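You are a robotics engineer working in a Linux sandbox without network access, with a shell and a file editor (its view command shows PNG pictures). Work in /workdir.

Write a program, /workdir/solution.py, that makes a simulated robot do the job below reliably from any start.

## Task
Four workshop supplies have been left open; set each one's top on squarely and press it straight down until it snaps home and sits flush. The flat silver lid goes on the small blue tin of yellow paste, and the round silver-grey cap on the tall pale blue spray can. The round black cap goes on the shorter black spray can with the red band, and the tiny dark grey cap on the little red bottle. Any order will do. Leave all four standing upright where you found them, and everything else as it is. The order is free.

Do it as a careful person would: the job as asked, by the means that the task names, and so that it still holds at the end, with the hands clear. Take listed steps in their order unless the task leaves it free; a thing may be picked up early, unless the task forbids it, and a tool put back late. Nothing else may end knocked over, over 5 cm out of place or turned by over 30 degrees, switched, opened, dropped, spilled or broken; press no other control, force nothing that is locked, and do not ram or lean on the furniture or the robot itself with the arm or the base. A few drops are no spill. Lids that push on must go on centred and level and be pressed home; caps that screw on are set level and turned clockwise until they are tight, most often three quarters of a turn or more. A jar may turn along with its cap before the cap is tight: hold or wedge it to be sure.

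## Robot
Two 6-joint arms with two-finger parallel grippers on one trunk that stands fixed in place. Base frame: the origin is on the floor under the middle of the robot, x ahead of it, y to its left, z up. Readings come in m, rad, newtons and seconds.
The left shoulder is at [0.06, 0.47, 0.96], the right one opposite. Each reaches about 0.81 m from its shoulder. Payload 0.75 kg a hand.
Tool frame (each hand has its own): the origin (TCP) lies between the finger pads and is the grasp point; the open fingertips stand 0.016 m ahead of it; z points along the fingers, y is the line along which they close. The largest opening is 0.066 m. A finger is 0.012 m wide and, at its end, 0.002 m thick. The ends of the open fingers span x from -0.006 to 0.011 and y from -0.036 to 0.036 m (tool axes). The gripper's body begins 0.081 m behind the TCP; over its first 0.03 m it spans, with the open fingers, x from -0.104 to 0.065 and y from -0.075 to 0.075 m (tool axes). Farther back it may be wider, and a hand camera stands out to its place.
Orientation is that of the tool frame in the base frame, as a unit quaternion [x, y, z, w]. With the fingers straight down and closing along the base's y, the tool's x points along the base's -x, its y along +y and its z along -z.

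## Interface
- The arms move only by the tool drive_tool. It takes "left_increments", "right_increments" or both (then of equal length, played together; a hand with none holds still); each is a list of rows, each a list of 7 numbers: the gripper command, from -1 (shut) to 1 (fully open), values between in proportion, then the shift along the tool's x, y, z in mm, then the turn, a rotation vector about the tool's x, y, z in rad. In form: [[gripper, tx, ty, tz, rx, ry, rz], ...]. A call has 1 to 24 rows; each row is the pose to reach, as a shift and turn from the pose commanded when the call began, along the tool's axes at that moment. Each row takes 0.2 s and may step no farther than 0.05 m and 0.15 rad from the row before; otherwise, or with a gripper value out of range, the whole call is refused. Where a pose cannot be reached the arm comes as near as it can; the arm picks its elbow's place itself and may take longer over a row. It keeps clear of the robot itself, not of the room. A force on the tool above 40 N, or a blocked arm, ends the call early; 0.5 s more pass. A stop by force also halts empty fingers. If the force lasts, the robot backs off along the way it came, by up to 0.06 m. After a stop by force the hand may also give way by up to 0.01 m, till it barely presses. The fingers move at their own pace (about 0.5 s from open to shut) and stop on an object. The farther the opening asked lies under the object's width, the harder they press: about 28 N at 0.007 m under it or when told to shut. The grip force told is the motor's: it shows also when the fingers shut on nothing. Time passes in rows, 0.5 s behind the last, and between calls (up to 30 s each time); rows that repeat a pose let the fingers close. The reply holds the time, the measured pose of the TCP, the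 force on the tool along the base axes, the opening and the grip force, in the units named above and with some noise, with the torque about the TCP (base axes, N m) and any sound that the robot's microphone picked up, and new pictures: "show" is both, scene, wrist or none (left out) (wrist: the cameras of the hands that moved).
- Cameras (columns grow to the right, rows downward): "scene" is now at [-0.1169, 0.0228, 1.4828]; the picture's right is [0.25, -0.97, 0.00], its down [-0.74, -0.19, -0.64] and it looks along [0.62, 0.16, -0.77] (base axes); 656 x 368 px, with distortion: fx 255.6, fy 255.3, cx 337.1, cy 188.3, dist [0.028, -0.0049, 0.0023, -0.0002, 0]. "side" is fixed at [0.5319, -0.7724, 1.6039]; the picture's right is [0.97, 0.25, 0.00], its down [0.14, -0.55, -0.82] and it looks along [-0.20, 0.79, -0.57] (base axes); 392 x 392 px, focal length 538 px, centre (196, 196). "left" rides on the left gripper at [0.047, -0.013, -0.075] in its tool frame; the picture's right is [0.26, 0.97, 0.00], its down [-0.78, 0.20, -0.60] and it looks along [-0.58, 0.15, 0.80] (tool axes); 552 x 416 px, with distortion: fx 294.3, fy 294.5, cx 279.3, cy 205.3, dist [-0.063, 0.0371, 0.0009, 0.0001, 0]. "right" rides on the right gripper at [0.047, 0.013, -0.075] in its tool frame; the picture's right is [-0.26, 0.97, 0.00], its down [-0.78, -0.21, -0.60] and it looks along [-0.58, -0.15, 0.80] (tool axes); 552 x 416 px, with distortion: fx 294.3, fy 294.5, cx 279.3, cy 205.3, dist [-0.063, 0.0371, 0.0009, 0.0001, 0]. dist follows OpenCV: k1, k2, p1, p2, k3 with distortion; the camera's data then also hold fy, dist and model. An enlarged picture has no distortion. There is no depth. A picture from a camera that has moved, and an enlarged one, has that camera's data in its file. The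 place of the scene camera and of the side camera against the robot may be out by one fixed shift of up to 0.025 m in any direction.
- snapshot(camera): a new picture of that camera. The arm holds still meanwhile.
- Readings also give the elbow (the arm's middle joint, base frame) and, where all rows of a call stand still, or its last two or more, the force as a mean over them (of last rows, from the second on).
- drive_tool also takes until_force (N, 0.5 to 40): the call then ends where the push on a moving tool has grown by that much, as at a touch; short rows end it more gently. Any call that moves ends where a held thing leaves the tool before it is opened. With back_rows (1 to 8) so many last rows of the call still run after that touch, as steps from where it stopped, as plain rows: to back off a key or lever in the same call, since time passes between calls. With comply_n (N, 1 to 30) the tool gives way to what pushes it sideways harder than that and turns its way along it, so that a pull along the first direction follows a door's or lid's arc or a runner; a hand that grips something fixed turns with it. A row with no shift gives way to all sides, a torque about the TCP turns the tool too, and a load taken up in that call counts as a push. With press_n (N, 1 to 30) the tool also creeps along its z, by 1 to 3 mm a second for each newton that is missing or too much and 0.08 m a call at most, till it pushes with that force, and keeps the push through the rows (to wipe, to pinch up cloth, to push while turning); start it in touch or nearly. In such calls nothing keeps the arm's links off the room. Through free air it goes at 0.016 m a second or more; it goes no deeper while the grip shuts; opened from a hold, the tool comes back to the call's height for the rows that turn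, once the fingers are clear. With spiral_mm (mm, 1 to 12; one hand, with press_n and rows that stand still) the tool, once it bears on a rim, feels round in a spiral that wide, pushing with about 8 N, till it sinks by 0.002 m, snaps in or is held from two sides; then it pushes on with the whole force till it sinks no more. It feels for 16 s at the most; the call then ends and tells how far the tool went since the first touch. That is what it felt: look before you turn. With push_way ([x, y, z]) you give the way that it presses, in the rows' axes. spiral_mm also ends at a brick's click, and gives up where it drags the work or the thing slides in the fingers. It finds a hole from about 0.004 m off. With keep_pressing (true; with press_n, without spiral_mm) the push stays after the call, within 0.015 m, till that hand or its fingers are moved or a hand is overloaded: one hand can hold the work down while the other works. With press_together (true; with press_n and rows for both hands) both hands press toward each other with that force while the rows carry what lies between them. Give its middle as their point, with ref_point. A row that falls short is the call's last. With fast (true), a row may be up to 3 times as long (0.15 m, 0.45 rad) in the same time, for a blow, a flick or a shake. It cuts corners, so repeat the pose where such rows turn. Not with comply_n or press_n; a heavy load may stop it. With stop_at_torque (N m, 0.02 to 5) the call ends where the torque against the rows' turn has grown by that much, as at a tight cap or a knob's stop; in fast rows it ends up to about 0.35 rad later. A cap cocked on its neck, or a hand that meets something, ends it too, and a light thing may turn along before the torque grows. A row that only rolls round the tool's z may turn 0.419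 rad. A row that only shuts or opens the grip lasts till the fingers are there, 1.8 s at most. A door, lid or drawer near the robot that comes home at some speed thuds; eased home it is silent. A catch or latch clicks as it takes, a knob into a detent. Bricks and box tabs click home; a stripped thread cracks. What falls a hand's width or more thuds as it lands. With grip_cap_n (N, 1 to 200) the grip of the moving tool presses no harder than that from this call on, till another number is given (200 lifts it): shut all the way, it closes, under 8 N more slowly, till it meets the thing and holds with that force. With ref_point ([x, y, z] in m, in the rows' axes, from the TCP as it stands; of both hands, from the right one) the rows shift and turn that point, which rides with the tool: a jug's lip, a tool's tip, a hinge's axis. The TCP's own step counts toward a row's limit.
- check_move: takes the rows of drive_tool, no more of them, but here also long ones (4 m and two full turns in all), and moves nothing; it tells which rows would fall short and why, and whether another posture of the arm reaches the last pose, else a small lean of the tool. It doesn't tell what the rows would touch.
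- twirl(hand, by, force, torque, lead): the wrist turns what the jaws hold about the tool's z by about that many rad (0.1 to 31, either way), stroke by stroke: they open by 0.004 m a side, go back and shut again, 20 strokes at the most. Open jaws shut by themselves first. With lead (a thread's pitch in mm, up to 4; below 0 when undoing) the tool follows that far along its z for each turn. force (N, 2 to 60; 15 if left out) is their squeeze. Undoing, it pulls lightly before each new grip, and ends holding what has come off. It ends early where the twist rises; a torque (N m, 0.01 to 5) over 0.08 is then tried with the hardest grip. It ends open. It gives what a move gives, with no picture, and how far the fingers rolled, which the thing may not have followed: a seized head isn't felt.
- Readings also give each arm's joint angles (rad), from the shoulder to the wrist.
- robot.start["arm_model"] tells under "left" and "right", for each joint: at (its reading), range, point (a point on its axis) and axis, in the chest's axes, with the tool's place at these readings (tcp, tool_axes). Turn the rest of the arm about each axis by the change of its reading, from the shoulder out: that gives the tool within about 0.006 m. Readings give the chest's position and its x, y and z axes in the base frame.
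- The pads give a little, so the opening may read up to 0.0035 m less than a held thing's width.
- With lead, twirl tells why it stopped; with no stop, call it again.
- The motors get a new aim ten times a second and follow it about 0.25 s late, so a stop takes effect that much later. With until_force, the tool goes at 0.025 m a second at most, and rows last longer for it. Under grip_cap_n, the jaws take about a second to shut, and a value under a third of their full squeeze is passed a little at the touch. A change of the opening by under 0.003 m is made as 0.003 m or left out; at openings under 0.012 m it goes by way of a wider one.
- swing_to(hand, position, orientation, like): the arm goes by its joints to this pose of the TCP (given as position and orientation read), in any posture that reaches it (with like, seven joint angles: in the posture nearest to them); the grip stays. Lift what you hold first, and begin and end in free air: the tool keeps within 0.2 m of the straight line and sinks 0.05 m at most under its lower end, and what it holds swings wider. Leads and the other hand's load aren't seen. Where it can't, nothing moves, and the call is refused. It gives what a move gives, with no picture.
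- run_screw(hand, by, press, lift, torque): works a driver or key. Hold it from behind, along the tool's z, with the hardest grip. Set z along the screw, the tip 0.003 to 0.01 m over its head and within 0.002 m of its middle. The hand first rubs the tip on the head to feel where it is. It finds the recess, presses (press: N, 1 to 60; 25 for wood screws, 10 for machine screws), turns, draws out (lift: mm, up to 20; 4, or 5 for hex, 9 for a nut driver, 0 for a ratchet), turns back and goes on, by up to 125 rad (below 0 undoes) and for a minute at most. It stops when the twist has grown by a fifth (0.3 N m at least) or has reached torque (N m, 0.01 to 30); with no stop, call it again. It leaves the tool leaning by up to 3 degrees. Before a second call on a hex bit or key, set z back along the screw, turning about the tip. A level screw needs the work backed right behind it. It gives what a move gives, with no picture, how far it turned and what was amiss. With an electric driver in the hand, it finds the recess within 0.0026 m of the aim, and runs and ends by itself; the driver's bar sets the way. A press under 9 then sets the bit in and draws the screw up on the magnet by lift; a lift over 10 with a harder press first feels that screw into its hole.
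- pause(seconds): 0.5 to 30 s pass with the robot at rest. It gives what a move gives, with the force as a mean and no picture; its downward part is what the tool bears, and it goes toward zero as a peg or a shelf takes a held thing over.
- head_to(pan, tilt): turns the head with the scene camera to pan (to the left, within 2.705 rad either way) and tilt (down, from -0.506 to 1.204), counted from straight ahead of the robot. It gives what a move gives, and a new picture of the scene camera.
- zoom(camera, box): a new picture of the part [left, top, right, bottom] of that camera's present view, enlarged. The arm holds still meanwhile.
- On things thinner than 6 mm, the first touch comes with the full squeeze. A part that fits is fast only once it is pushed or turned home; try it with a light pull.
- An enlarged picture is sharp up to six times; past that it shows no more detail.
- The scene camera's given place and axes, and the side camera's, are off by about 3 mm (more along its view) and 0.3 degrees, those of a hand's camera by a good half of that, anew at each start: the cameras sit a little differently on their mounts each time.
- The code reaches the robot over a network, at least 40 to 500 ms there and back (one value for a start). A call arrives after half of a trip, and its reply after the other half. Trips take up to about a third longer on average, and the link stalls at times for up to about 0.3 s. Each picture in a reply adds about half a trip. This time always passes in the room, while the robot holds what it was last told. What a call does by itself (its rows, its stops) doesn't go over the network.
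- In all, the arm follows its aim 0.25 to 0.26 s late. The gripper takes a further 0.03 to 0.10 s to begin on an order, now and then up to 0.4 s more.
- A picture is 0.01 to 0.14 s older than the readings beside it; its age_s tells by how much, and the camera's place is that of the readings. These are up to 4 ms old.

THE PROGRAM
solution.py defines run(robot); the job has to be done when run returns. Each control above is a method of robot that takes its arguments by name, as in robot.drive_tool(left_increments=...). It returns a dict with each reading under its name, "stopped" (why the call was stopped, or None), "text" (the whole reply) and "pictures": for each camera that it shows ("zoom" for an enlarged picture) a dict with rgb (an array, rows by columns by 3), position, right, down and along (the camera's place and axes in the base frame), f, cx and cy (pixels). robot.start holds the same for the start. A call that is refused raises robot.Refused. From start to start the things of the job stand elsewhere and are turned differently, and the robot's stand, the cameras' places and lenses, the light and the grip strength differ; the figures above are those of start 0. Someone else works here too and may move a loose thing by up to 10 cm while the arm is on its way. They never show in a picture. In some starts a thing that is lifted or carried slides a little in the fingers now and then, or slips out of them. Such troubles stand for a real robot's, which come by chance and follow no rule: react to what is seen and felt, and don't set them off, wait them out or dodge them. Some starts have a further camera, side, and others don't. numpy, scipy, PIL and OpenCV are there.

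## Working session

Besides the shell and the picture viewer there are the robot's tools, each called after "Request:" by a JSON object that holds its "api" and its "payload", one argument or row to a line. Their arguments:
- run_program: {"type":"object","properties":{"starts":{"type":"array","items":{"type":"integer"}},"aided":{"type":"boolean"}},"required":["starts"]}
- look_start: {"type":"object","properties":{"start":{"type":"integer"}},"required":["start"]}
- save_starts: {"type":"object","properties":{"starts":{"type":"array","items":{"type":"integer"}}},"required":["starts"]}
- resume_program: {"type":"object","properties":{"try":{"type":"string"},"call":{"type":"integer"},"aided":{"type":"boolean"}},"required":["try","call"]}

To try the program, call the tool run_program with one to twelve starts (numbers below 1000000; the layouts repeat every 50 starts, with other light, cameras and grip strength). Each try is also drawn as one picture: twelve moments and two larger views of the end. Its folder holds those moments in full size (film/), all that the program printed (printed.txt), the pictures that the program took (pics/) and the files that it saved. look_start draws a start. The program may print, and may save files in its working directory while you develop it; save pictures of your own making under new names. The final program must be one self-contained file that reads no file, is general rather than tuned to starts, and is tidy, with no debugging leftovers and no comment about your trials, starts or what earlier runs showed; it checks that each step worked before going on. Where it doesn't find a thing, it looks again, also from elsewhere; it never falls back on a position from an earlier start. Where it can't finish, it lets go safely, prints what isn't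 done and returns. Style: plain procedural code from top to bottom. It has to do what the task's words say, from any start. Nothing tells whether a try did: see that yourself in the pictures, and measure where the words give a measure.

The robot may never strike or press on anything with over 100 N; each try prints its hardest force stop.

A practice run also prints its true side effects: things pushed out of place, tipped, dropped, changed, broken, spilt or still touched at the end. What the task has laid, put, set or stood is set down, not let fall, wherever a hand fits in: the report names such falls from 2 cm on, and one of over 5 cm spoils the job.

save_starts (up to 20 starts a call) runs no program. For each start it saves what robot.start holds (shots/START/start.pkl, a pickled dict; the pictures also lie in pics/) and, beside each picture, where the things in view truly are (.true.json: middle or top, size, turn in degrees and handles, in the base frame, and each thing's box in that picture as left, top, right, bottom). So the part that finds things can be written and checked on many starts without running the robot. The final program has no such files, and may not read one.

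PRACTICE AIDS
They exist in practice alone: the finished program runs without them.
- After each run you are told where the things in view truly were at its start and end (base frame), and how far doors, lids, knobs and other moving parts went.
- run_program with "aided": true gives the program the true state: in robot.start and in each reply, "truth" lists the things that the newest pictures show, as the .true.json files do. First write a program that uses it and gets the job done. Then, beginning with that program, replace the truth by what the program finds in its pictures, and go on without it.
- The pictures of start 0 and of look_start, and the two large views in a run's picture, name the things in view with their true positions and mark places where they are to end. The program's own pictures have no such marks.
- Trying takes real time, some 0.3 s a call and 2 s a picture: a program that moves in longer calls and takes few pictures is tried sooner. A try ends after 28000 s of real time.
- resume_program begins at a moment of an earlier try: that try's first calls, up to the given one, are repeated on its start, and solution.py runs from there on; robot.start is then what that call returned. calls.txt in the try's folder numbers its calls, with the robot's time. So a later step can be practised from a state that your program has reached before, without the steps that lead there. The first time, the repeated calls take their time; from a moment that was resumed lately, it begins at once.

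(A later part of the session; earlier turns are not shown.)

View /workdir/v/a.png

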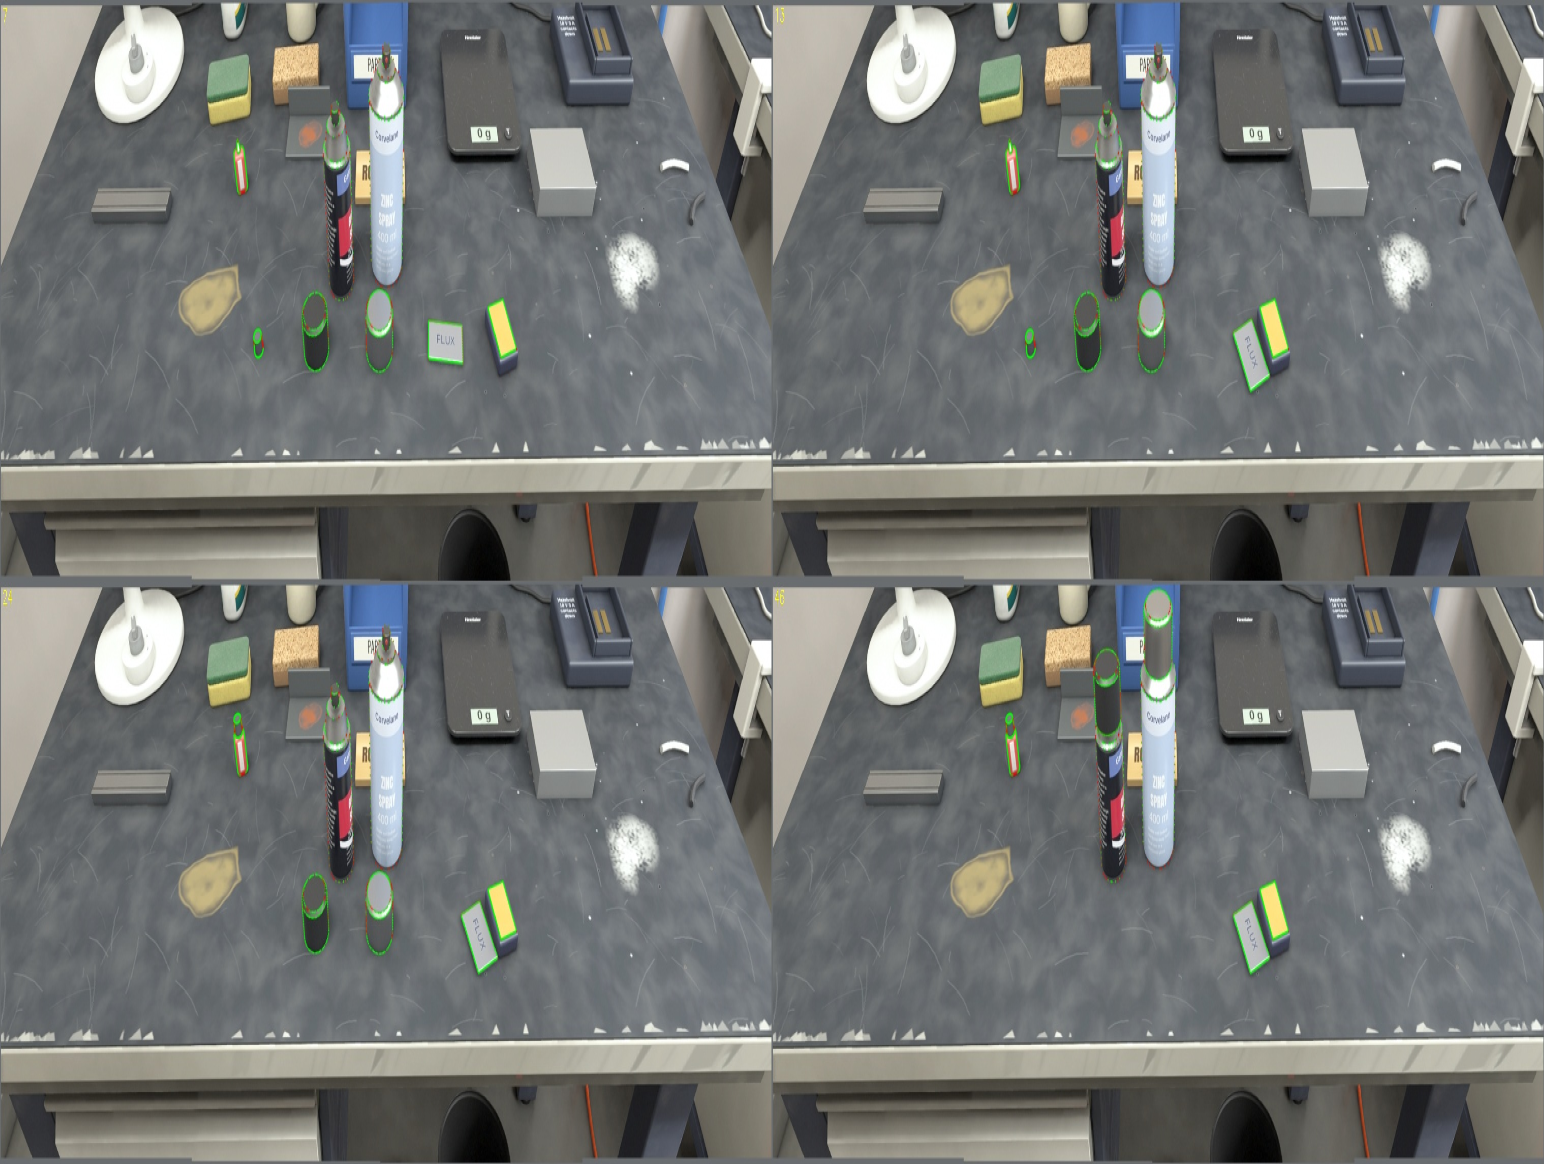

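```bash
cd /workdir && cat src/p5_motion.py; cat resume_stub.py probe4.py; cat core.py; cat dev_log.py
```

```text
# ---------------------------------------------------------------- moving the arms

FULL_GAP = 0.066
TRAIL = np.array([0.002, 0.0, 0.005, 0.0025, 0.003, 0.0015])  # rad by which friction holds each joint back
SHOULDER_TRAIL = 0.0055  # the same for a rising shoulder, for each N m that it bears
SLACK = np.array([0, 1.0, 0, 0, 0, 0])  # the ways at which the command lies on the joints
REVERSING_COST = np.array([2.0, 4.0, 2.0, 1.0, 1.0, 1.0])


class Trouble(Exception):
    """A step did not work."""


def listen(job, reply):
    """A snap means that the top in work has gone home."""
    if job.top and "snap" in (reply.get("heard") or ""):
        job.top.done = True
    if reply.get("heard") or reply.get("stopped"): log('   EVENT', reply.get("time_s"), reply.get("heard"), reply.get("stopped"))  #dev
    return reply


def note(job, reply):
    """Take in the readings of a reply."""
    for arm in job.arms.values():
        arm.read = pose(Rotation.from_quat(reply[arm.name + "_orientation"]).as_matrix(), reply[arm.name + "_position"])
        arm.q = inverse(arm, arm.read)
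        arm.gap = reply[arm.name + "_finger_gap"]
        arm.force = np.array(reply.get(arm.name + "_mean force", reply[arm.name + "_force"]))
    job.reply = reply  #dev
    return listen(job, reply)


def trail(arm, q, way):
    """How far the command lies from joints that last moved the given way."""
    lead = TRAIL * way
    lead[1] = SHOULDER_TRAIL * weight_torques(arm, q)[1] * (way[1] - 1) / 2
    return lead


def play(job, arm, aims, **options):
    """Send commanded joint angles as rows; returns the last reply, or raises Trouble where the robot stops them."""
    for first in range(0, len(aims), 24):
        batch = aims[first:first + 24]
        steps = inv(forward(arm, arm.aim)) @ np.array([forward(arm, aim) for aim in batch])
        rows = np.c_[np.full(len(batch), 2 * arm.opening / FULL_GAP - 1), steps[:, :3, 3] / MM, turn_vector(steps[:, :3, :3])]
        reply = note(job, job.robot.drive_tool(**{arm.name + "_increments": rows.tolist()}, **options))
        arm.aim = batch[-1]
        if reply["stopped"]:
            arm.aim, arm.way = arm.q, SLACK
            raise Trouble("the %s arm was stopped: %s" % (arm.name, reply["stopped"]))
    return reply


def spaced(arm, first, last, pace):
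    """Rows from one command to another, none longer than pace (m) or turning too fast."""
    _, _, axes, tips = links(arm, np.linspace(first, last, 21))
    turns = norm(turn_vector(axes[1:] @ np.swapaxes(axes[:-1], 1, 2)), axis=1)
    count = 20 * max(norm(np.diff(tips, axis=0), axis=1).max() / pace, turns.max() / 0.1)
    return list(np.linspace(first, last, int(max(count, np.abs(last - first).max() / 0.15)) + 2)[1:])


def travel(job, arm, path, pace=0.025):
    """Move through joint angles, taking up each joint's friction first where it turns round."""
    aims, q = [arm.aim], arm.q
    for goal in path:
        way = np.where(np.abs(goal - q) > 1e-6, np.sign(goal - q), arm.way)
        if np.any(way != arm.way):
            aims += spaced(arm, aims[-1], aims[-1] + trail(arm, q, way) - trail(arm, q, arm.way), 0.04)
        aims += spaced(arm, aims[-1], aims[-1] + goal - q + trail(arm, goal, way) - trail(arm, q, way), pace)
        q, arm.way = goal, way
    play(job, arm, aims[1:] + aims[-1:])


def set_fingers(job, arm, opening, force=200):
    arm.opening = min(opening, FULL_GAP)
    play(job, arm, [arm.aim] * 8, grip_cap_n=force)


def correction(job, arm, tool, tolerance):
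    """The joint changes worth making toward a tool frame; friction makes small ones unsure, so few are used."""
    goal = joints_for(job, arm, tool)
    weighted = jacobian(arm, goal) / tolerance[:, None]
    miss, best, least = weighted @ (goal - arm.q), None, np.inf
    for used in itertools.product((False, True), repeat=6):
        used, change = np.array(used), np.zeros(6)
        change[used] = np.linalg.lstsq(weighted[:, used], miss, rcond=None)[0]
        cost = (np.sum((weighted @ change - miss) ** 2) + np.sum((change - goal + arm.q) ** 2) / 0.03 ** 2
                + np.where(change * arm.way < 0, REVERSING_COST, 0.5) @ used)
        if cost < least:
            best, least = change, cost
    return best


def settle(job, arm, tool, tolerance, tries=8):
    """Bring the tool to a frame close by, to within about the tolerance on each of the six axes."""
    for _ in range(tries):
        change = correction(job, arm, tool, tolerance)
        if not change.any():
            break
        q0, w0, l0 = arm.q, arm.way, arm.aim - arm.q  #dev
        travel(job, arm, [arm.q + change], 0.006)
        MOVES.write(' '.join('%.5f' % x for x in np.r_[arm.name == 'left', q0, w0, l0, change, arm.q - q0, arm.aim - arm.q]) + '\n'); MOVES.flush()  #dev


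def hand_frame(place, heading, pitch, roll=0.0):
    """A tool frame whose fingers lean from straight down by pitch toward heading, with the camera behind."""
    return pose(turn(UP * heading) @ turn((0, np.pi - pitch, 0)) @ turn((roll, 0, 0)), place)


def parked(arm):
    return inverse(arm, hand_frame((0.28, arm.shoulder[1], 1.2), 0, 0))


# ---------------------------------------------------------------- taking pictures

SURVEY_FOCUS = 1400.0  # px
# Places, headings, pitches and rolls from which the left hand looks at the bench, well above the cans.
VIEWS = ((0.40, 0.36, 1.17, -0.9, -0.1, 0.0), (0.48, 0.42, 1.17, -0.1, 0.1, 0.4), (0.32, 0.38, 1.16, -0.2, -0.1, -0.4),
         (0.46, 0.30, 1.18, -1.5, 0.6, 0.0), (0.36, 0.10, 1.18, -0.3, 0.5, 0.0))


def tagged(picture, arm):
    """The picture with its centre counted from the middle of the first pixel, and the state of its arm."""
    state = dict(q=arm.q, read=arm.read, gap=arm.gap) if arm else {}
    return dict(picture, cx=picture["cx"] - 0.5, cy=picture["cy"] - 0.5, arm=arm, **state)


def enlarged(job, picture, middle, factor):
    size = np.array(picture["rgb"].shape[1::-1])
    half = size / factor / 2
    middle = np.clip(middle, half, size - half)
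    box = np.round(np.r_[middle - half, middle + half]).astype(int).tolist()
    camera = picture["arm"].name if picture["arm"] else "scene"
    return tagged(listen(job, job.robot.zoom(camera=camera, box=box))["pictures"]["zoom"], picture["arm"])


def take_survey(job):
    """One sharp picture of the whole work area from the head."""
    picture = tagged(note(job, job.robot.head_to(pan=0.0, tilt=0.75))["pictures"]["scene"], None)
    camera = given_camera(picture)
    return stitched([enlarged(job, picture, project(picture, camera, placed(camera, np.array([u, v, 1]))), SURVEY_FOCUS / picture["f"])
                     for v in (0.09, -0.16) for u in (-0.66, -0.22, 0.22, 0.66)])


def hand_picture(job, arm):
    """A new picture from a hand's camera, which also refines the calibration."""
    picture = tagged(play(job, arm, [arm.aim], show="wrist")["pictures"][arm.name], arm)
    picture["calibrated"] = calibrate(job, picture)
    return picture


def viewpoints(arm):
    side = np.sign(arm.shoulder[1])
    return [inverse(arm, hand_frame((x, side * y, z), side * heading, pitch, side * roll)) for x, y, z, heading, pitch, roll in VIEWS]


def calibrate_arm(job, arm):
    """Show the bench to a hand's camera in several postures; the arm is ready for work if it is recognised."""
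    good = 0
    for q in viewpoints(arm):
        travel(job, arm, [q])
        picture = hand_picture(job, arm)
        seat_camera(job, picture)
        good += picture["calibrated"]
    log('  calibrated', good)  #dev
    travel(job, arm, [parked(arm)])
    arm.ready = good >= 2
import base64
START0=pickle.loads(base64.b64decode('gASVuwoAAAAAAAB9lCiMCWFybV9tb2RlbJR9lCiMBGxlZnSUfZQojAJhdJRdlChHvyZIQOFxn4BHv9V4A0bcXWRHAAAAAAAAAABHP/leC04R28tHP0yCFsYVIqdHP/5nq3VkMCtHAAAAAAAAAABljAVyYW5nZZRdlChdlChHwAhvRJEpiJBHQAhvRJEpiJBlXZQoR7/9CtA9mpVCRz/zjDTBqKxcZV2UKEcAAAAAAAAAAEcAAAAAAAAAAGVdlChHP6HfuTibUgBHQAjagElme19lXZQoR8AIb0SRKYiQR0AIb0SRKYiQZV2UKEe//VJUYKpkw0dAAZfG+9Jz1mVdlChHwAhvRJEpiJBHQAhvRJEpiJBlZYwFcG9pbnSUXZQoXZQoRz+uuFHrhR64Rz/eFHrhR64UR7+ooJAt4A0bZV2UKEc/rrhR64UeuEc/3hR64UeuFEcAAAAAAAAAAGVdlChHP664UeuFHrhHP94UeuFHrhRHAAAAAAAAAABlXZQoRz+R64UeuFHsRz/eFHrhR64URz/TYraufVZtZV2UKEc/yojOcDr7f0c/3hR64UeuFEc/12yLQ5WBBmVdlChHP9NVmz0HyEtHP94UeuFHrhRHP9lwo9cKPXFlXZQoRz/TRtxdY4hmRz/eFHrhR64URz/SvTw2ETQFZWWMBGF4aXOUXZQoXZQoRwAAAAAAAAAARwAAAAAAAAAAR7/wAAAAAAAAZV2UKEe/Gjbi6xxDLUc/8AAAAAAAAEcAAAAAAAAAAGVdlChHAAAAAAAAAABHAAAAAAAAAABHAAAAAAAAAABlXZQoR78aNuLrHEMtRz/wAAAAAAAARwAAAAAAAAAAZV2UKEe/7l41P3ztkUe/Gjbi6xxDLUe/1C+De0ojOmVdlChHPxo24uscQy1HP/AAAAAAAABHv0o24uscQy1lXZQoRz+BnOB19v0iRz9KNuLrHEMtRz/wAAAAAAAAZWWMBnNsaWRlc5RdlCiJiYmJiYmJZYwDdGNwlF2UKEc/0ztkWhysCEc/3hLXcxj8UEc/yVGCqZML4WWMCXRvb2xfYXhlc5RdlChdlChHv/AAAAAAAABHv0OpKjBVMmFHP3/y5I6Kcd5lXZQoR79DqSowVTJhRz/wAAAAAAAAR79KNuLrHEMtZV2UKEe/f/Lkjopx3ke/Sjbi6xxDLUe/8AAAAAAAAGVldYwFcmlnaHSUfZQoaAVdlChHP+tqveP7vXtHP5r7fpD/lyRHAAAAAAAAAABHP/HIatLcsUZHvyZIQOFxn4BHQAAZUDMeOn5HP+tSflIVdoplaAddlChdlChHwAhvRJEpiJBHQAhvRJEpiJBlXZQoR7/9CtA9mpVCRz/zjDTBqKxcZV2UKEcAAAAAAAAAAEcAAAAAAAAAAGVdlChHP6HfuTibUgBHQAjagElme19lXZQoR8AIb0SRKYiQR0AIb0SRKYiQZV2UKEe//VJUYKpkw0dAAZfG+9Jz1mVdlChHwAhvRJEpiJBHQAhvRJEpiJBlZWgQXZQoXZQoRz+uuFHrhR64R7/eFHrhR64UR7+ok3S8an76ZV2UKEc/rrhR64UeuEe/3hR64UeuFEcAAAAAAAAAAGVdlChHP664UeuFHrhHv94UeuFHrhRHAAAAAAAAAABlXZQoRz+6rNnoPkJbR7/a0OVgQYk3Rz/TF1jiGWUsZV2UKEc/zItDlYEGJUe/0gkC3gDRt0c/2HX2/SH/LmVdlChHP9IUeuFHrhRHv8tKIznA6+5HP9smF8G9pRJlXZQoRz/SCqZML4N7R7/LYRNATqSpRz/UcrAgxJumZWVoGV2UKF2UKEcAAAAAAAAAAEcAAAAAAAAAAEc/8AAAAAAAAGVdlChHv+gvg3tKIzpHP+T0HyEtdzJHAAAAAAAAAABlXZQoRwAAAAAAAAAARwAAAAAAAAAARwAAAAAAAAAAZV2UKEe/6C+De0ojOkc/5PQfIS13MkcAAAAAAAAAAGVdlChHP+MFUyYXwb5HP+XztkWhysFHP9raufVZs9BlXZQoR7/oLrHEMspYRz/k9PDYRNAUR78q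NuLrHEMtZV2UKEe/docrAgxJuke/e3F1jiGWU0e/8AAAAAAAAGVlaCJdlCiJiYmJiYmJZWgkXZQoRz/SBBiTdLxqR7/LdLxqfvnbRz/MvGp++dsjZWgmXZQoXZQoR7/wAAAAAAAAR79hNATqSowVRz9zQE6kqMFVZV2UKEe/YgW8AaNuL0c/8AAAAAAAAEe/e3F1jiGWU2VdlChHv3NATqSowVVHv3txdY4hllNHv/AAAAAAAABlZXV1jA5jaGVzdCBwb3NpdGlvbpRdlChHgAAAAAAAAABHvxo24uscQy1HP+65I6Kcd5pljAhwaWN0dXJlc5R9lCiMBGxlZnSUfZQojAhwb3NpdGlvbpSMFm51bXB5Ll9jb3JlLm11bHRpYXJyYXmUjAxfcmVjb25zdHJ1Y3SUk5SMBW51bXB5lIwHbmRhcnJheZSTlEsAhZRDAWKUh5RSlChLAUsDhZRoVowFZHR5cGWUk5SMAmY4lImIh5RSlChLA4wBPJROTk5K/////0r/////SwB0lGKJQxhB8WPMXUvQP3Noke18P90/qz5XW7G/8z+UdJRijAVyaWdodJRoVWhYSwCFlGhah5RSlChLAUsDhZRoYolDGJXUCWgibNC/IbByaJHt7j9hMlUwKqlDP5R0lGKMBGRvd26UaFVoWEsAhZRoWoeUUpQoSwFLA4WUaGKJQxi62or9ZffoP9UJaCJseMo/at5xio7k4j+UdJRijAVhbG9uZ5RoVWhYSwCFlGhah5RSlChLAUsDhZRoYolDGKjGSzeJQeI/2/l+arx0wz9PQBNhw9Ppv5R0lGKMAWaUR0ByZMzMzMzNjAJjeJRHQHF0zMzMzM2MAmN5lEdAaamZmZmZmowCZnmUR0ByaAAAAAAAjARkaXN0lGhVaFhLAIWUaFqHlFKUKEsBSwWFlGhiiUMoVOOlm8QgsL+t+lxtxf6iP5LLf0i/fU0/LUMc6+I2Gj8AAAAAAAAAAJR0lGKMBW1vZGVslIwGcmFkaWFslIwFYWdlX3OURz+fvnbItDlYdYwFcmlnaHSUfZQojAhwb3NpdGlvbpRoVWhYSwCFlGhah5RSlChLAUsDhZRoYolDGHuDL0ymCs4/ZRniWBe3yb9HA3gLJCj0P5R0lGKMBXJpZ2h0lGhVaFhLAIWUaFqHlFKUKEsBSwOFlGhiiUMYl/+Qfvs60D9PHhZqTfPuP/yp8dJNYoC/lHSUYowEZG93bpRoVWhYSwCFlGhah5RSlChLAUsDhZRoYolDGF3+Q/rt6+g/3+ALk6mCyb9kzF1LyAfjP5R0lGKMBWFsb25nlGhVaFhLAIWUaFqHlFKUKEsBSwOFlGhiiUMYCYofY+5a4j9/arx0kxjEvwskKH6Muem/lHSUYmh8R0ByZMzMzMzNjAJjeJRHQHF0zMzMzM2MAmN5lEdAaamZmZmZmowCZnmUR0ByaAAAAAAAjARkaXN0lGhVaFhLAIWUaFqHlFKUKEsBSwWFlGhiiUMoVOOlm8QgsL+t+lxtxf6iP5LLf0i/fU0/LUMc6+I2Gj8AAAAAAAAAAJR0lGKMBW1vZGVslIwGcmFkaWFslIwFYWdlX3OURz+euFHrhR64dXV1Lg=='))

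def resumed(robot):
    things = describe_things()
    job = SimpleNamespace(robot=robot, arms={hand: describe_arm(START0, hand) for hand in HANDS}, things=things,
                          tops=[things[name] for name in ("lid", "tiny cap", "black cap", "silver cap")], top=None,
                          errors=np.zeros(48), spread=np.diag(np.square(SCENE_SPREAD + 2 * ARM_SPREAD)), random=np.random.default_rng(0))
    note(job, robot.start); job.found=[]
    for arm in job.arms.values(): arm.aim=arm.q; arm.ready=True
    return job
def run(robot):
    job = resumed(robot)
    for arm in job.arms.values():
        arm.opening = max(arm.gap, .056)
        p = play(job, arm, [arm.aim], show="wrist")["pictures"][arm.name]
        arm.mount = inv(arm.read) @ given_camera(p)
        arm.opening = .066
    prepare(job)
    lid = job.things['lid']; lid.carried = True; lid.frame = standing(*LID_AT); find(job, take_survey(job), lid.base)
    for t in job.tops[1:]: t.tries = MOST_TRIES
    for _ in range(5):
        attempt(job, find_things)
        if attempt(job, work_on) is False:
            break
        for arm in job.arms.values():
            any(attempt(job, park, arm) for _ in range(4))
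    log('END', [top.done for top in job.tops], job.reply["time_s"], time.process_time())
LID_AT=(.40,-.10)
import mk,pickle,json,time,glob,sys
log=lambda *a:None
mmdeg=lambda d:np.r_[d[:3]/MM,d[3:]/DEG]
exec(compile(mk.source(),'core_src','exec'))
np.set_printoptions(precision=2,suppress=True,linewidth=170)
def offline(start):
    st=pickle.load(open(f'/workdir/shots/{start}/start.pkl','rb'))
    job=SimpleNamespace(arms={h:describe_arm(st,h) for h in HANDS},errors=np.zeros(48),spread=np.diag(np.array(SCENE_SPREAD+ARM_SPREAD*2)**2))
    job.snapped=False; job.found=[]
    for a in job.arms.values(): a.calibrated_at=np.zeros(6)
    return job
def fix(p,**kw): return dict(p,cx=p['cx']-.5,cy=p['cy']-.5,**kw)
def load(run,i):
    d=sorted(glob.glob('/workdir/runs/'+run+'*'))[0]; r=pickle.load(open(d+'/d%03d.pkl'%i,'rb'))
    job=offline(int(d.split('start')[1])%50); job.errors=r['errors']; job.things=describe_things()
    for n,t in job.things.items():
        t.frame=r['frames'][n]; t.in_hand=r['in_hand'][n]; t.swell=r.get('swell',{}).get(n,np.zeros(2)); t.level=r.get('level',{}).get(n,0.)
    p=dict(r['picture']); p['arm']=job.arms[p['arm']] if p['arm'] else None
    if 'mounts' in r:
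        for h,m in r['mounts'].items(): job.arms[h].mount=m
    if p['arm'] and 'read' not in p: p['read']=given_camera(p)@inv(p['arm'].mount)
    return job,p,r
def reload(d,i):
    r=pickle.load(open(d+'/d%03d.pkl'%i,'rb')); job=offline(0)
    job.errors=r['errors']; job.things=describe_things()
    for n,t in job.things.items(): t.frame=r['frames'][n]; t.swell=r['swell'][n]; t.level=r['level'][n]; t.in_hand=r['in_hand'][n]
    p=dict(r['picture']); p['arm']=job.arms[p['arm']] if p['arm'] else None
    for h,mm in r['mounts'].items(): job.arms[h].mount=mm
    return job,p,r
import pickle, time
np.set_printoptions(precision=1,suppress=True,linewidth=200)
LOG=open('log.txt','w'); MOVES=open('moves.txt','w')
def log(*a): LOG.write(' '.join(('%.2f'%x if isinstance(x,float) else str(x)) for x in a)+'\n'); LOG.flush()
NAMES={'flux tin':'tin','zinc spray can':'blue can','glue activator can':'black can','threadlock bottle':'bottle','zinc spray can cap':'silver cap','glue activator can cap':'black cap','flux tin lid':'lid','threadlock cap':'tiny cap'}
def true_things(reply):
    t=reply.get('truth') or []
    if isinstance(t,dict): t=t.get('things',t)
    return {NAMES.get(x['name'],x['name']):x for x in t}
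def tru(job,*names):
    t=true_things(job.reply)
    return ' '.join('%s:%s t%s y%s'%(n[:9],(np.array(t[n]['centre'])*1000).round().astype(int),t[n].get('tilt'),t[n].get('yaw')) for n in names if n in t)
def mmdeg(d): return np.r_[d[:3]/MM,d[3:]/DEG]
NPIC=[0]
def draw(job,p,things,tag=''):
    cam=true_camera(job,p); im=np.ascontiguousarray(p['rgb'][:,:,::-1]); im=(255*(im/255.)**.75).astype(np.uint8)
    for th in things:
        fr=th.frame@swelling(th,th.swell); pts,n=outline(p,cam,parts_at(th,fr),fr,blockers_of(job,p,th),160); px=project(p,cam,placed(fr,pts))
        if not len(px): continue
        d,cl=nearest_edges(p,px,n,1.5)
        for (u,v),g in zip(px,cl*np.exp(-.5*(d/1.2)**2)): cv2.circle(im,(int(u*16),int(v*16)),16,(0,int(255*g),int(255*(1-g))),-1,cv2.LINE_AA,4)
    if im.shape[1]>1000: im=cv2.resize(im,None,fx=.6,fy=.6,interpolation=cv2.INTER_AREA)
    NPIC[0]+=1; cv2.putText(im,'%d %s'%(NPIC[0],tag),(4,16),0,.5,(0,255,255),1); cv2.imwrite('d%03d.jpg'%NPIC[0],im)
    q={k:v for k,v in p.items() if k not in('edges','tints','arm','covered')}; q['arm']=p['arm'].name if p['arm'] else None
    pickle.dump(dict(picture=q,errors=job.errors,frames={n:t.frame for n,t in job.things.items()},names=[t.name for t in things],truth=true_things(job.reply),tag=tag,mounts={h:a.mount for h,a in job.arms.items()},level={n:t.level for n,t in job.things.items()},swell={n:t.swell for n,t in job.things.items()},in_hand={n:getattr(t,'in_hand',None) for n,t in job.things.items()}),open('d%03d.pkl'%NPIC[0],'wb'))
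    return NPIC[0]

def sounds(job):
    return {k:v for k,v in job.reply.items() if not k.startswith(('left','right','chest','head')) and k not in('text','pictures','truth','time_s','stopped')}

def relative(top,f=None):
    f=top.frame if f is None else f; b=top.base.frame; h=(inv(b)@f)[2,3]
    return np.r_[(f[:3,3]-placed(b,UP*h))[:2]/MM,h/MM,(f[:2,2]-b[:2,2])/DEG,((yaw_of(f)-yaw_of(b))/DEG+90)%180-90 if top.yaws>1 else 0]
```

```bash
cd /workdir && cat src/p1_geom.py src/p2_calib.py; grep -n "" runs/030_start174/calls.txt | sed -n '95,135p' | cut -c1-200
```

```text
import itertools
from types import SimpleNamespace

import cv2
import numpy as np
from numpy.linalg import inv, norm
from scipy.sparse.csgraph import dijkstra
from scipy.spatial import ConvexHull
from scipy.spatial.transform import Rotation

MM = 0.001
DEG = np.pi / 180
BENCH = 0.9  # height of the bench top; the calibration takes up any difference
UP = np.array([0.0, 0.0, 1.0])
HANDS = ("left", "right")


# ---------------------------------------------------------------- geometry

def unit(v):
    return v / norm(v, axis=-1, keepdims=True)


def turn(vector):
    return cv2.Rodrigues(np.array(vector, float))[0]


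def turn_vector(rotation):
    return Rotation.from_matrix(rotation).as_rotvec()


def pose(rotation, place):
    frame = np.eye(4)
    frame[:3, :3], frame[:3, 3] = rotation, place
    return frame


def nudged(frame, change):
    """The frame shifted by change[:3] and turned about its origin by change[3:]."""
    return pose(turn(change[3:]) @ frame[:3, :3], frame[:3, 3] + change[:3])


def shifted(frame, shift):
    return pose(frame[:3, :3], frame[:3, 3] + shift)


def difference(frame, other):
    """The change that takes other to frame."""
    return np.r_[frame[:3, 3] - other[:3, 3], turn_vector(frame[:3, :3] @ other[:3, :3].T)]


def placed(frame, points):
    return points @ frame[:3, :3].T + frame[:3, 3]


def standing(x, y, yaw=0.0, height=0.0):
    return pose(turn(UP * yaw), (x, y, BENCH + height))


def yaw_of(frame):
    return np.arctan2(frame[1, 0], frame[0, 0])


def upright(frame, rise=0.0, turned=0.0):
    """The level frame straight above this one, turned against it."""
    return pose(turn(UP * (yaw_of(frame) + turned)), frame[:3, 3] + UP * rise)


def raised(frame, rise=0.0, turned=0.0):
    """The frame moved along its own z and turned about it."""
    return frame @ pose(turn(UP * turned), UP * rise)


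def leans(frame):
    return frame[2, 2] < np.cos(3 * DEG)


def hinged(angle, y):
    """The turn about a line that runs along x at this y."""
    return pose(turn((angle, 0, 0)), (0, y, 0)) @ pose(np.eye(3), (0, -y, 0))


def given_camera(picture):
    axes = np.array([picture["right"], picture["down"], picture["along"]]).T
    return pose(turn(turn_vector(axes)), picture["position"])


def project(picture, camera, points):
    seen = (points - camera[:3, 3]) @ camera[:3, :3]
    depth = np.maximum(seen[..., 2], 1e-4)
    x, y = seen[..., 0] / depth, seen[..., 1] / depth
    if "dist" in picture:
        k1, k2, p1, p2, k3 = picture["dist"]
        r2 = np.minimum(x * x + y * y, 3.0)
        gain = 1 + r2 * (k1 + r2 * (k2 + r2 * k3))
        x, y = (x * gain + 2 * p1 * x * y + p2 * (r2 + 2 * x * x),
                y * gain + p1 * (r2 + 2 * y * y) + 2 * p2 * x * y)
    return np.stack([picture["cx"] + picture["f"] * x,
                     picture["cy"] + picture.get("fy", picture["f"]) * y], -1)


def sight_lines(picture):
    """The line of sight of every pixel, in the camera's own axes."""
    rows, columns = picture["rgb"].shape[:2]
    pixels = np.stack(np.meshgrid(np.arange(columns), np.arange(rows)), -1).astype(float)
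    lens = np.array([[picture["f"], 0, picture["cx"]],
                     [0, picture.get("fy", picture["f"]), picture["cy"]], [0, 0, 1]])
    flat = cv2.undistortPoints(pixels.reshape(-1, 1, 2), lens, np.array(picture.get("dist", [0.0] * 5)))
    return np.dstack([flat.reshape(rows, columns, 2), np.ones((rows, columns))])


def on_bench(camera, lines):
    ways = lines @ camera[:3, :3].T
    return camera[:3, 3] + ways * ((BENCH - camera[2, 3]) / np.minimum(ways[..., 2:], -1e-3))


def in_picture(picture, pixels, border=0):
    rows, columns = picture["rgb"].shape[:2]
    return np.all((pixels >= border) & (pixels <= np.array([columns, rows]) - 1 - border), -1)


def sample(image, pixels):
    pixels = pixels.astype(np.float32)
    return cv2.remap(image, pixels[..., 0], pixels[..., 1], cv2.INTER_LINEAR)


def slopes(function, size, step=1e-5):
    """The derivatives at zero of a function of a vector, along a new last axis."""
    here = function(np.zeros(size))
    return np.stack([(function(change * step) - here) / step for change in np.eye(size)], -1)


# ---------------------------------------------------------------- the arms' kinematics

def about_y(angle):
    c, s, o = np.cos(angle), np.sin(angle), np.zeros_like(angle)
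    return np.stack([c, o, s, o, o + 1, o, -s, o, c], -1).reshape(np.shape(angle) + (3, 3))


def about_z(angle):
    c, s, o = np.cos(angle), np.sin(angle), np.zeros_like(angle)
    return np.stack([c, -s, o, s, c, o, o, o, o + 1], -1).reshape(np.shape(angle) + (3, 3))


def describe_arm(start, hand):
    """Link lengths, limits and camera mount of one arm, with its state for the control."""
    model, joints = start["arm_model"][hand], [0, 1, 3, 4, 5, 6]
    chest = np.array(start["chest position"])
    shoulder, elbow, wrist = (chest + model["point"][k] for k in (1, 3, 5))
    tool = pose(turn(turn_vector(np.array(model["tool_axes"]).T)), chest + model["tcp"])
    mirror = np.sign(model["axis"][0][2])
    signs = np.array([mirror, 1, 1, mirror, 1, mirror])
    joint_angles = signs * np.array(model["at"])[joints]
    upper = (elbow - shoulder) @ about_z(joint_angles[0])
    return SimpleNamespace(
        name=hand, shoulder=shoulder, limits=np.array(model["range"])[joints],
        lengths=(norm(upper), norm(wrist - elbow), norm(tool[:3, 3] - wrist)),
        bend=np.arctan2(upper[0], upper[2]) - joint_angles[1],
        mount=inv(tool) @ given_camera(start["pictures"][hand]),
        errors=np.arange(21) + 6 + 21 * HANDS.index(hand),
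        aim=None, way=np.array([0, 1.0, 0, 0, 0, 0]), opening=0.066, held=None, ready=False, calibrated_at=joint_angles)


def links(arm, q):
    """Elbow, wrist, tool axes and tool point for joint angles of any leading shape."""
    waist = about_z(q[..., 0])
    elbow = arm.shoulder + arm.lengths[0] * (waist @ about_y(q[..., 1] + arm.bend))[..., 2]
    forearm = waist @ about_y(q[..., 1] + q[..., 2])
    wrist = elbow + arm.lengths[1] * forearm[..., 2]
    axes = forearm @ about_z(q[..., 3]) @ about_y(q[..., 4]) @ about_z(q[..., 5])
    return elbow, wrist, axes, wrist + arm.lengths[2] * axes[..., 2]


def forward(arm, q):
    return pose(*links(arm, q)[2:])


def jacobian(arm, q):
    elbow, wrist, axes, tip = links(arm, q)
    across = about_z(q[0])[:, 1]
    hinges = np.array([UP, across, across, unit(wrist - elbow), axes @ about_z(-q[5])[:, 1], axes[:, 2]])
    points = np.array([arm.shoulder, arm.shoulder, elbow, wrist, wrist, wrist])
    return np.vstack([np.cross(hinges, tip - points).T, hinges.T])


def inverse(arm, frames, least_bend=0.0):
    """Joint angles for tool frames of any leading shape; out of reach, the elbow keeps its least bend."""
    upper, fore, hand = arm.lengths
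    wrist = frames[..., :3, 3] - hand * frames[..., :3, 2] - arm.shoulder
    waist = np.arctan2(wrist[..., 1], wrist[..., 0])
    elbow = np.arccos(np.clip((np.sum(wrist ** 2, -1) - upper ** 2 - fore ** 2) / (2 * upper * fore), -1, np.cos(least_bend)))
    slope = (np.arctan2(norm(wrist[..., :2], axis=-1), wrist[..., 2])
             - np.arctan2(fore * np.sin(elbow), upper + fore * np.cos(elbow)))
    rest = np.swapaxes(about_z(waist) @ about_y(slope + elbow), -1, -2) @ frames[..., :3, :3]
    return np.stack([waist, slope - arm.bend, elbow + arm.bend,
                     np.arctan2(rest[..., 1, 2], rest[..., 0, 2]),
                     np.arccos(np.clip(rest[..., 2, 2], -1, 1)),
                     np.arctan2(rest[..., 2, 1], -rest[..., 2, 0])], -1)


def weight_torques(arm, q):
    """About what each joint bears of the arm's own weight (N m)."""
    elbow, wrist, _, tip = links(arm, q)
    out = about_z(q[..., 0])[..., 0]
    upper, fore, hand = (np.sum(link * out, -1) for link in (elbow - arm.shoulder, wrist - elbow, tip - wrist))
    return np.stack([0 * hand, 20 * upper + 12 * fore + 2.5 * hand, 12 * fore + 2.5 * hand, 0 * hand, 2.5 * hand, 0 * hand], -1)


# ---------------------------------------------------------------- calibration
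# One Kalman state holds the scene camera's error (6 numbers) and, for each arm, its joints'
# offsets (6), its sag (3), its camera's seat (6) and a rest that drifts as the arm travels (6).
# It is measured by matching the bench's grain in a hand's picture with the survey picture.

SCENE_SPREAD = [15 * MM] * 3 + [0.35 * DEG] * 3
ARM_SPREAD = ([0.008] * 3 + [0.04] * 3 + [0.001, 0.002, 0.01] + [2 * MM] * 3 + [0.25 * DEG] * 3
              + [2 * MM, 2 * MM, 4 * MM] + [0.1 * DEG] * 3)
DRIFT = np.array([0.4 * MM] * 3 + [0.06 * DEG] * 3)  # for each root of a radian travelled


def bent(arm, errors, q):
    """The angles that the links truly have at these readings."""
    sag = np.zeros(6)
    sag[[1, 2, 4]] = errors[6:9]
    return q + errors[:6] + sag * (weight_torques(arm, q) - (0, 6.0, 3.5, 0, 0, 0))


def tool_error(arm, errors, q):
    """The true tool frame in the axes of the one that is read."""
    return inv(forward(arm, q)) @ nudged(forward(arm, bent(arm, errors, q)), errors[15:])


def joints_for(job, arm, tools):
    """The joint readings at which the tool truly has these frames, of any leading shape."""
    errors, tools = job.errors[arm.errors], np.array(tools)
    tools[..., :3, 3] -= errors[15:18]
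    tools[..., :3, :3] = turn(-errors[18:]) @ tools[..., :3, :3]
    q = inverse(arm, tools, 0.15)
    return 2 * q - bent(arm, errors, q)


def true_tool(job, arm):
    return arm.read @ tool_error(arm, job.errors[arm.errors], arm.q)


def true_camera(job, picture, errors=None):
    errors = job.errors if errors is None else errors
    arm = picture["arm"]
    if arm is None:
        return nudged(given_camera(picture), errors[:6])
    return picture_tool(picture, errors) @ nudged(np.eye(4), errors[arm.errors][9:15]) @ arm.mount


def picture_tool(picture, errors):
    arm = picture["arm"]
    return picture["read"] @ tool_error(arm, errors[arm.errors], picture["q"])


def log_grey(picture):
    return np.log(picture["rgb"].astype(np.float32).mean(2) + 5)


def grain(grey, valid, blur):
    weight = valid.astype(np.float32)
    fine, coarse = (cv2.GaussianBlur(grey * weight, (0, 0), s) / (cv2.GaussianBlur(weight, (0, 0), s) + 1e-6)
                    for s in (blur, 5 * blur))
    return np.tanh((fine - coarse) / 0.04) * weight


def match_patches(expected, valid, seen, half, search):
    """Where patches of the expected picture lie in the one seen, and how sharply in each direction."""
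    seen = cv2.copyMakeBorder(seen, search, search, search, search, cv2.BORDER_CONSTANT, value=0)
    found = []
    for v in range(half, expected.shape[0] - half, half + 2):
        for u in range(half, expected.shape[1] - half, half + 2):
            patch = np.s_[v - half:v + half + 1, u - half:u + half + 1]
            if valid[patch].mean() < 0.85:
                continue
            window = seen[v - half:v + half + 1 + 2 * search, u - half:u + half + 1 + 2 * search]
            scores = cv2.matchTemplate(window, expected[patch], cv2.TM_CCOEFF_NORMED)
            _, best, _, (i, j) = cv2.minMaxLoc(scores)
            if best < 0.45 or min(i, j) == 0 or max(i, j) == 2 * search:
                continue
            near = scores[j - 1:j + 2, i - 1:i + 2].astype(float)
            skew = (near[0, 2] + near[2, 0] - near[0, 0] - near[2, 2]) / 4
            curve = np.array([[2 * best - near[1, 0] - near[1, 2], skew], [skew, 2 * best - near[0, 1] - near[2, 1]]])
            sharp, ways = np.linalg.eigh(curve)
            if sharp[0] > 1e-4:
                rest = np.linalg.solve(curve, [near[1, 2] - near[1, 0], near[2, 1] - near[0, 1]]) / 2
                there = np.array([u + i - search, v + j - search]) + np.clip(rest, -1, 1)
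                found.append(((u, v), there, (ways * np.sqrt(sharp / sharp[1])).T))
    return [np.array(column) for column in zip(*found)]


def robust_update(misses, slope, spread, tolerance):
    """Kalman step for pixel misses among which many are wrong: (change, new spread, number that agree)."""
    random, trust = np.random.default_rng(0), inv(spread)
    change, support = None, -1
    for _ in range(250):
        few = random.choice(len(misses), 3, replace=False)
        rows = slope[few].reshape(6, -1)
        guess = spread @ rows.T @ np.linalg.solve(rows @ spread @ rows.T + np.eye(6) * tolerance ** 2, misses[few].ravel())
        score = np.exp(-0.5 * np.sum((misses - slope @ guess) ** 2, 1) / tolerance ** 2).sum() - 0.1 * guess @ trust @ guess
        if change is None or score > support:
            change, support = guess, score
    rows = slope.reshape(2 * len(misses), -1)
    for _ in range(10):
        left = np.sum((misses - slope @ change) ** 2, 1) / tolerance ** 2
        weighted = rows.T * np.repeat(1 / (1 + left) ** 2, 2) / tolerance ** 2
        after = inv(trust + weighted @ rows)
        change = after @ weighted @ misses.ravel()
    return change, after, int(np.sum(left < 2))


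def calibrate(job, picture):
    """Refine the calibration by one picture of a hand's camera; False if it shows too little bench."""
    arm, survey = picture["arm"], job.survey
    drifting = arm.errors[15:]
    job.spread[drifting, drifting] += DRIFT ** 2 * np.abs(picture["q"] - arm.calibrated_at).sum()
    arm.calibrated_at = picture["q"]
    lines, grey, errors = sight_lines(picture), log_grey(picture), job.errors
    for blur, half, search, tolerance in ((1.6, 22, 50, 4.0), (1.1, 16, 8, 1.5), (1.0, 16, 3, 0.8)):
        camera, scene = true_camera(job, picture, errors), true_camera(job, survey, errors)
        spots = on_bench(camera, lines)
        there = project(survey, scene, spots)
        valid = ((sample(survey["bare"], there) > 0.99) & in_picture(survey, there)
                 & (norm(spots - camera[:3, 3], axis=-1) < 5 * (camera[2, 3] - BENCH)))
        matches = match_patches(grain(sample(survey["grey"], there), valid, blur), valid,
                                grain(grey, np.ones_like(valid), blur), half, search)
        if not matches or len(matches[0]) < 12:
            return False
        pixels, seen, sharpness = matches
        scene_lines = (spots[pixels[:, 1], pixels[:, 0]] - scene[:3, 3]) @ scene[:3, :3]

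        def expected(change):
            marks = on_bench(true_camera(job, survey, errors + change), scene_lines)
            return np.einsum("nij,nj->ni", sharpness, project(picture, true_camera(job, picture, errors + change), marks) - seen)

        slope = slopes(expected, len(errors))
        misses = slope @ (errors - job.errors) - expected(0 * errors)
        change, spread, agreeing = robust_update(misses, slope, job.spread, tolerance)
        errors = job.errors + change
    if agreeing < max(15, 0.5 * len(misses)):
        return False
    before, after = true_camera(job, survey), true_camera(job, survey, errors)
    for thing in job.things.values():
        if thing.frame is not None:
            foot = np.r_[thing.frame[:2, 3], BENCH]
            thing.frame = shifted(thing.frame, on_bench(after, placed(inv(before), foot)) - foot)
    job.errors, job.spread = errors, (spread + spread.T) / 2
    return True


# ---------------------------------------------------------------- the survey picture

def stitched(tiles):
    """Enlarged pictures of one view, joined into one."""
    focus = tiles[0]["f"]
    low = np.min([-np.array([t["cx"], t["cy"]]) / t["f"] for t in tiles], 0) * focus
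    high = np.max([(np.array(t["rgb"].shape[1::-1]) - 1 - (t["cx"], t["cy"])) / t["f"] for t in tiles], 0) * focus
    size = tuple((high - low).astype(int))
    total, weight = np.zeros(size[::-1] + (3,), np.float32), np.zeros(size[::-1], np.float32)
    for tile in tiles:
        scale = focus / tile["f"]
        warp = np.array([[scale, 0, -low[0] - scale * tile["cx"]], [0, scale, -low[1] - scale * tile["cy"]]])
        ramps = [np.clip(np.minimum(np.arange(n), np.arange(n)[::-1]) - 2, 0, 30) for n in tile["rgb"].shape[:2]]
        share = cv2.warpAffine(np.outer(*ramps).astype(np.float32), warp, size)
        total += share[..., None] * cv2.warpAffine(tile["rgb"].astype(np.float32), warp, size, flags=cv2.INTER_CUBIC)
        weight += share
    covered = weight > 0
    total[covered] /= weight[covered, None]
    total[~covered] = np.median(total[covered][::50], 0)
    return dict(tiles[0], rgb=np.clip(total + 0.5, 0, 255).astype(np.uint8), covered=covered, cx=-low[0], cy=-low[1])


def bench_colour(job, picture):
    """The bench's colour in a picture: the median over the part of it where the work stands."""
    spots = np.stack(np.meshgrid(np.arange(0.4, 0.7, 0.004), np.arange(-0.45, 0.45, 0.004), [BENCH]), -1).reshape(-1, 3)
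    pixels = project(picture, true_camera(job, picture), spots)
    pixels = pixels[in_picture(picture, pixels)].astype(int)
    colours = picture["rgb"][pixels[:, 1], pixels[:, 0]] if len(pixels) > 30 else picture["rgb"].reshape(-1, 3)
    return np.median(colours, 0).astype(np.float32) + 5


def mark_bare_bench(job, survey):
    """Note which pixels of the survey show the bench top itself."""
    colour = np.log((cv2.medianBlur(survey["rgb"], 9).astype(np.float32) + 5) / bench_colour(job, survey))
    plain = (np.abs(colour.mean(2)) < 0.42) & (np.ptp(colour, axis=2) < 0.2) & survey["covered"]
    _, labels, sizes, _ = cv2.connectedComponentsWithStats(cv2.erode(plain.astype(np.uint8), np.ones((7, 7))))
    survey["bare"] = (labels == 1 + np.argmax(sizes[1:, cv2.CC_STAT_AREA])).astype(np.float32)
    survey["grey"] = log_grey(survey)


def is_bare(job, places):
    """How far the survey shows bare bench at these x and y (0 to 1)."""
    feet = np.c_[places, np.full(len(places), BENCH)]
    return sample(job.survey["bare"], project(job.survey, true_camera(job, job.survey), feet)[None])[0]


def bench_front(job):
    ys = np.linspace(-0.4, 0.4, 81)
    return next((x for x in np.arange(0.3, 0.5, 0.005) if is_bare(job, np.c_[np.full_like(ys, x), ys]).mean() > 0.5), 0.3)
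95:95 169.0 s drive_tool
96:96 170.2 s drive_tool
97:97 171.3 s drive_tool
98:98 172.5 s drive_tool
99:99 173.7 s drive_tool
100:100 174.5 s drive_tool
101:101 175.0 s zoom
102:102 176.7 s drive_tool
103:103 177.7 s drive_tool
104:104 178.9 s drive_tool
105:105 181.3 s drive_tool
106:106 182.1 s drive_tool
107:107 182.6 s zoom
108:108 184.8 s drive_tool
109:109 185.6 s drive_tool
110:110 186.2 s zoom
111:111 188.3 s drive_tool
112:112 191.5 s drive_tool
113:113 194.1 s drive_tool
114:114 195.6 s drive_tool
115:115 200.4 s drive_tool
116:116 203.4 s drive_tool
117:117 204.5 s head_to
118:118 204.6 s zoom
119:119 204.8 s zoom
120:120 204.9 s zoom
121:121 205.0 s zoom
122:122 205.2 s zoom
123:123 205.3 s zoom
124:124 205.5 s zoom
125:125 205.6 s zoom
126:126 226.1 s drive_tool
127:127 229.1 s drive_tool
128:128 230.5 s drive_tool
129:129 231.3 s drive_tool
130:130 231.8 s zoom
131:131 233.5 s drive_tool
132:132 234.5 s drive_tool
133:133 235.5 s drive_tool
134:134 236.7 s drive_tool
135:135 237.7 s drive_tool
```

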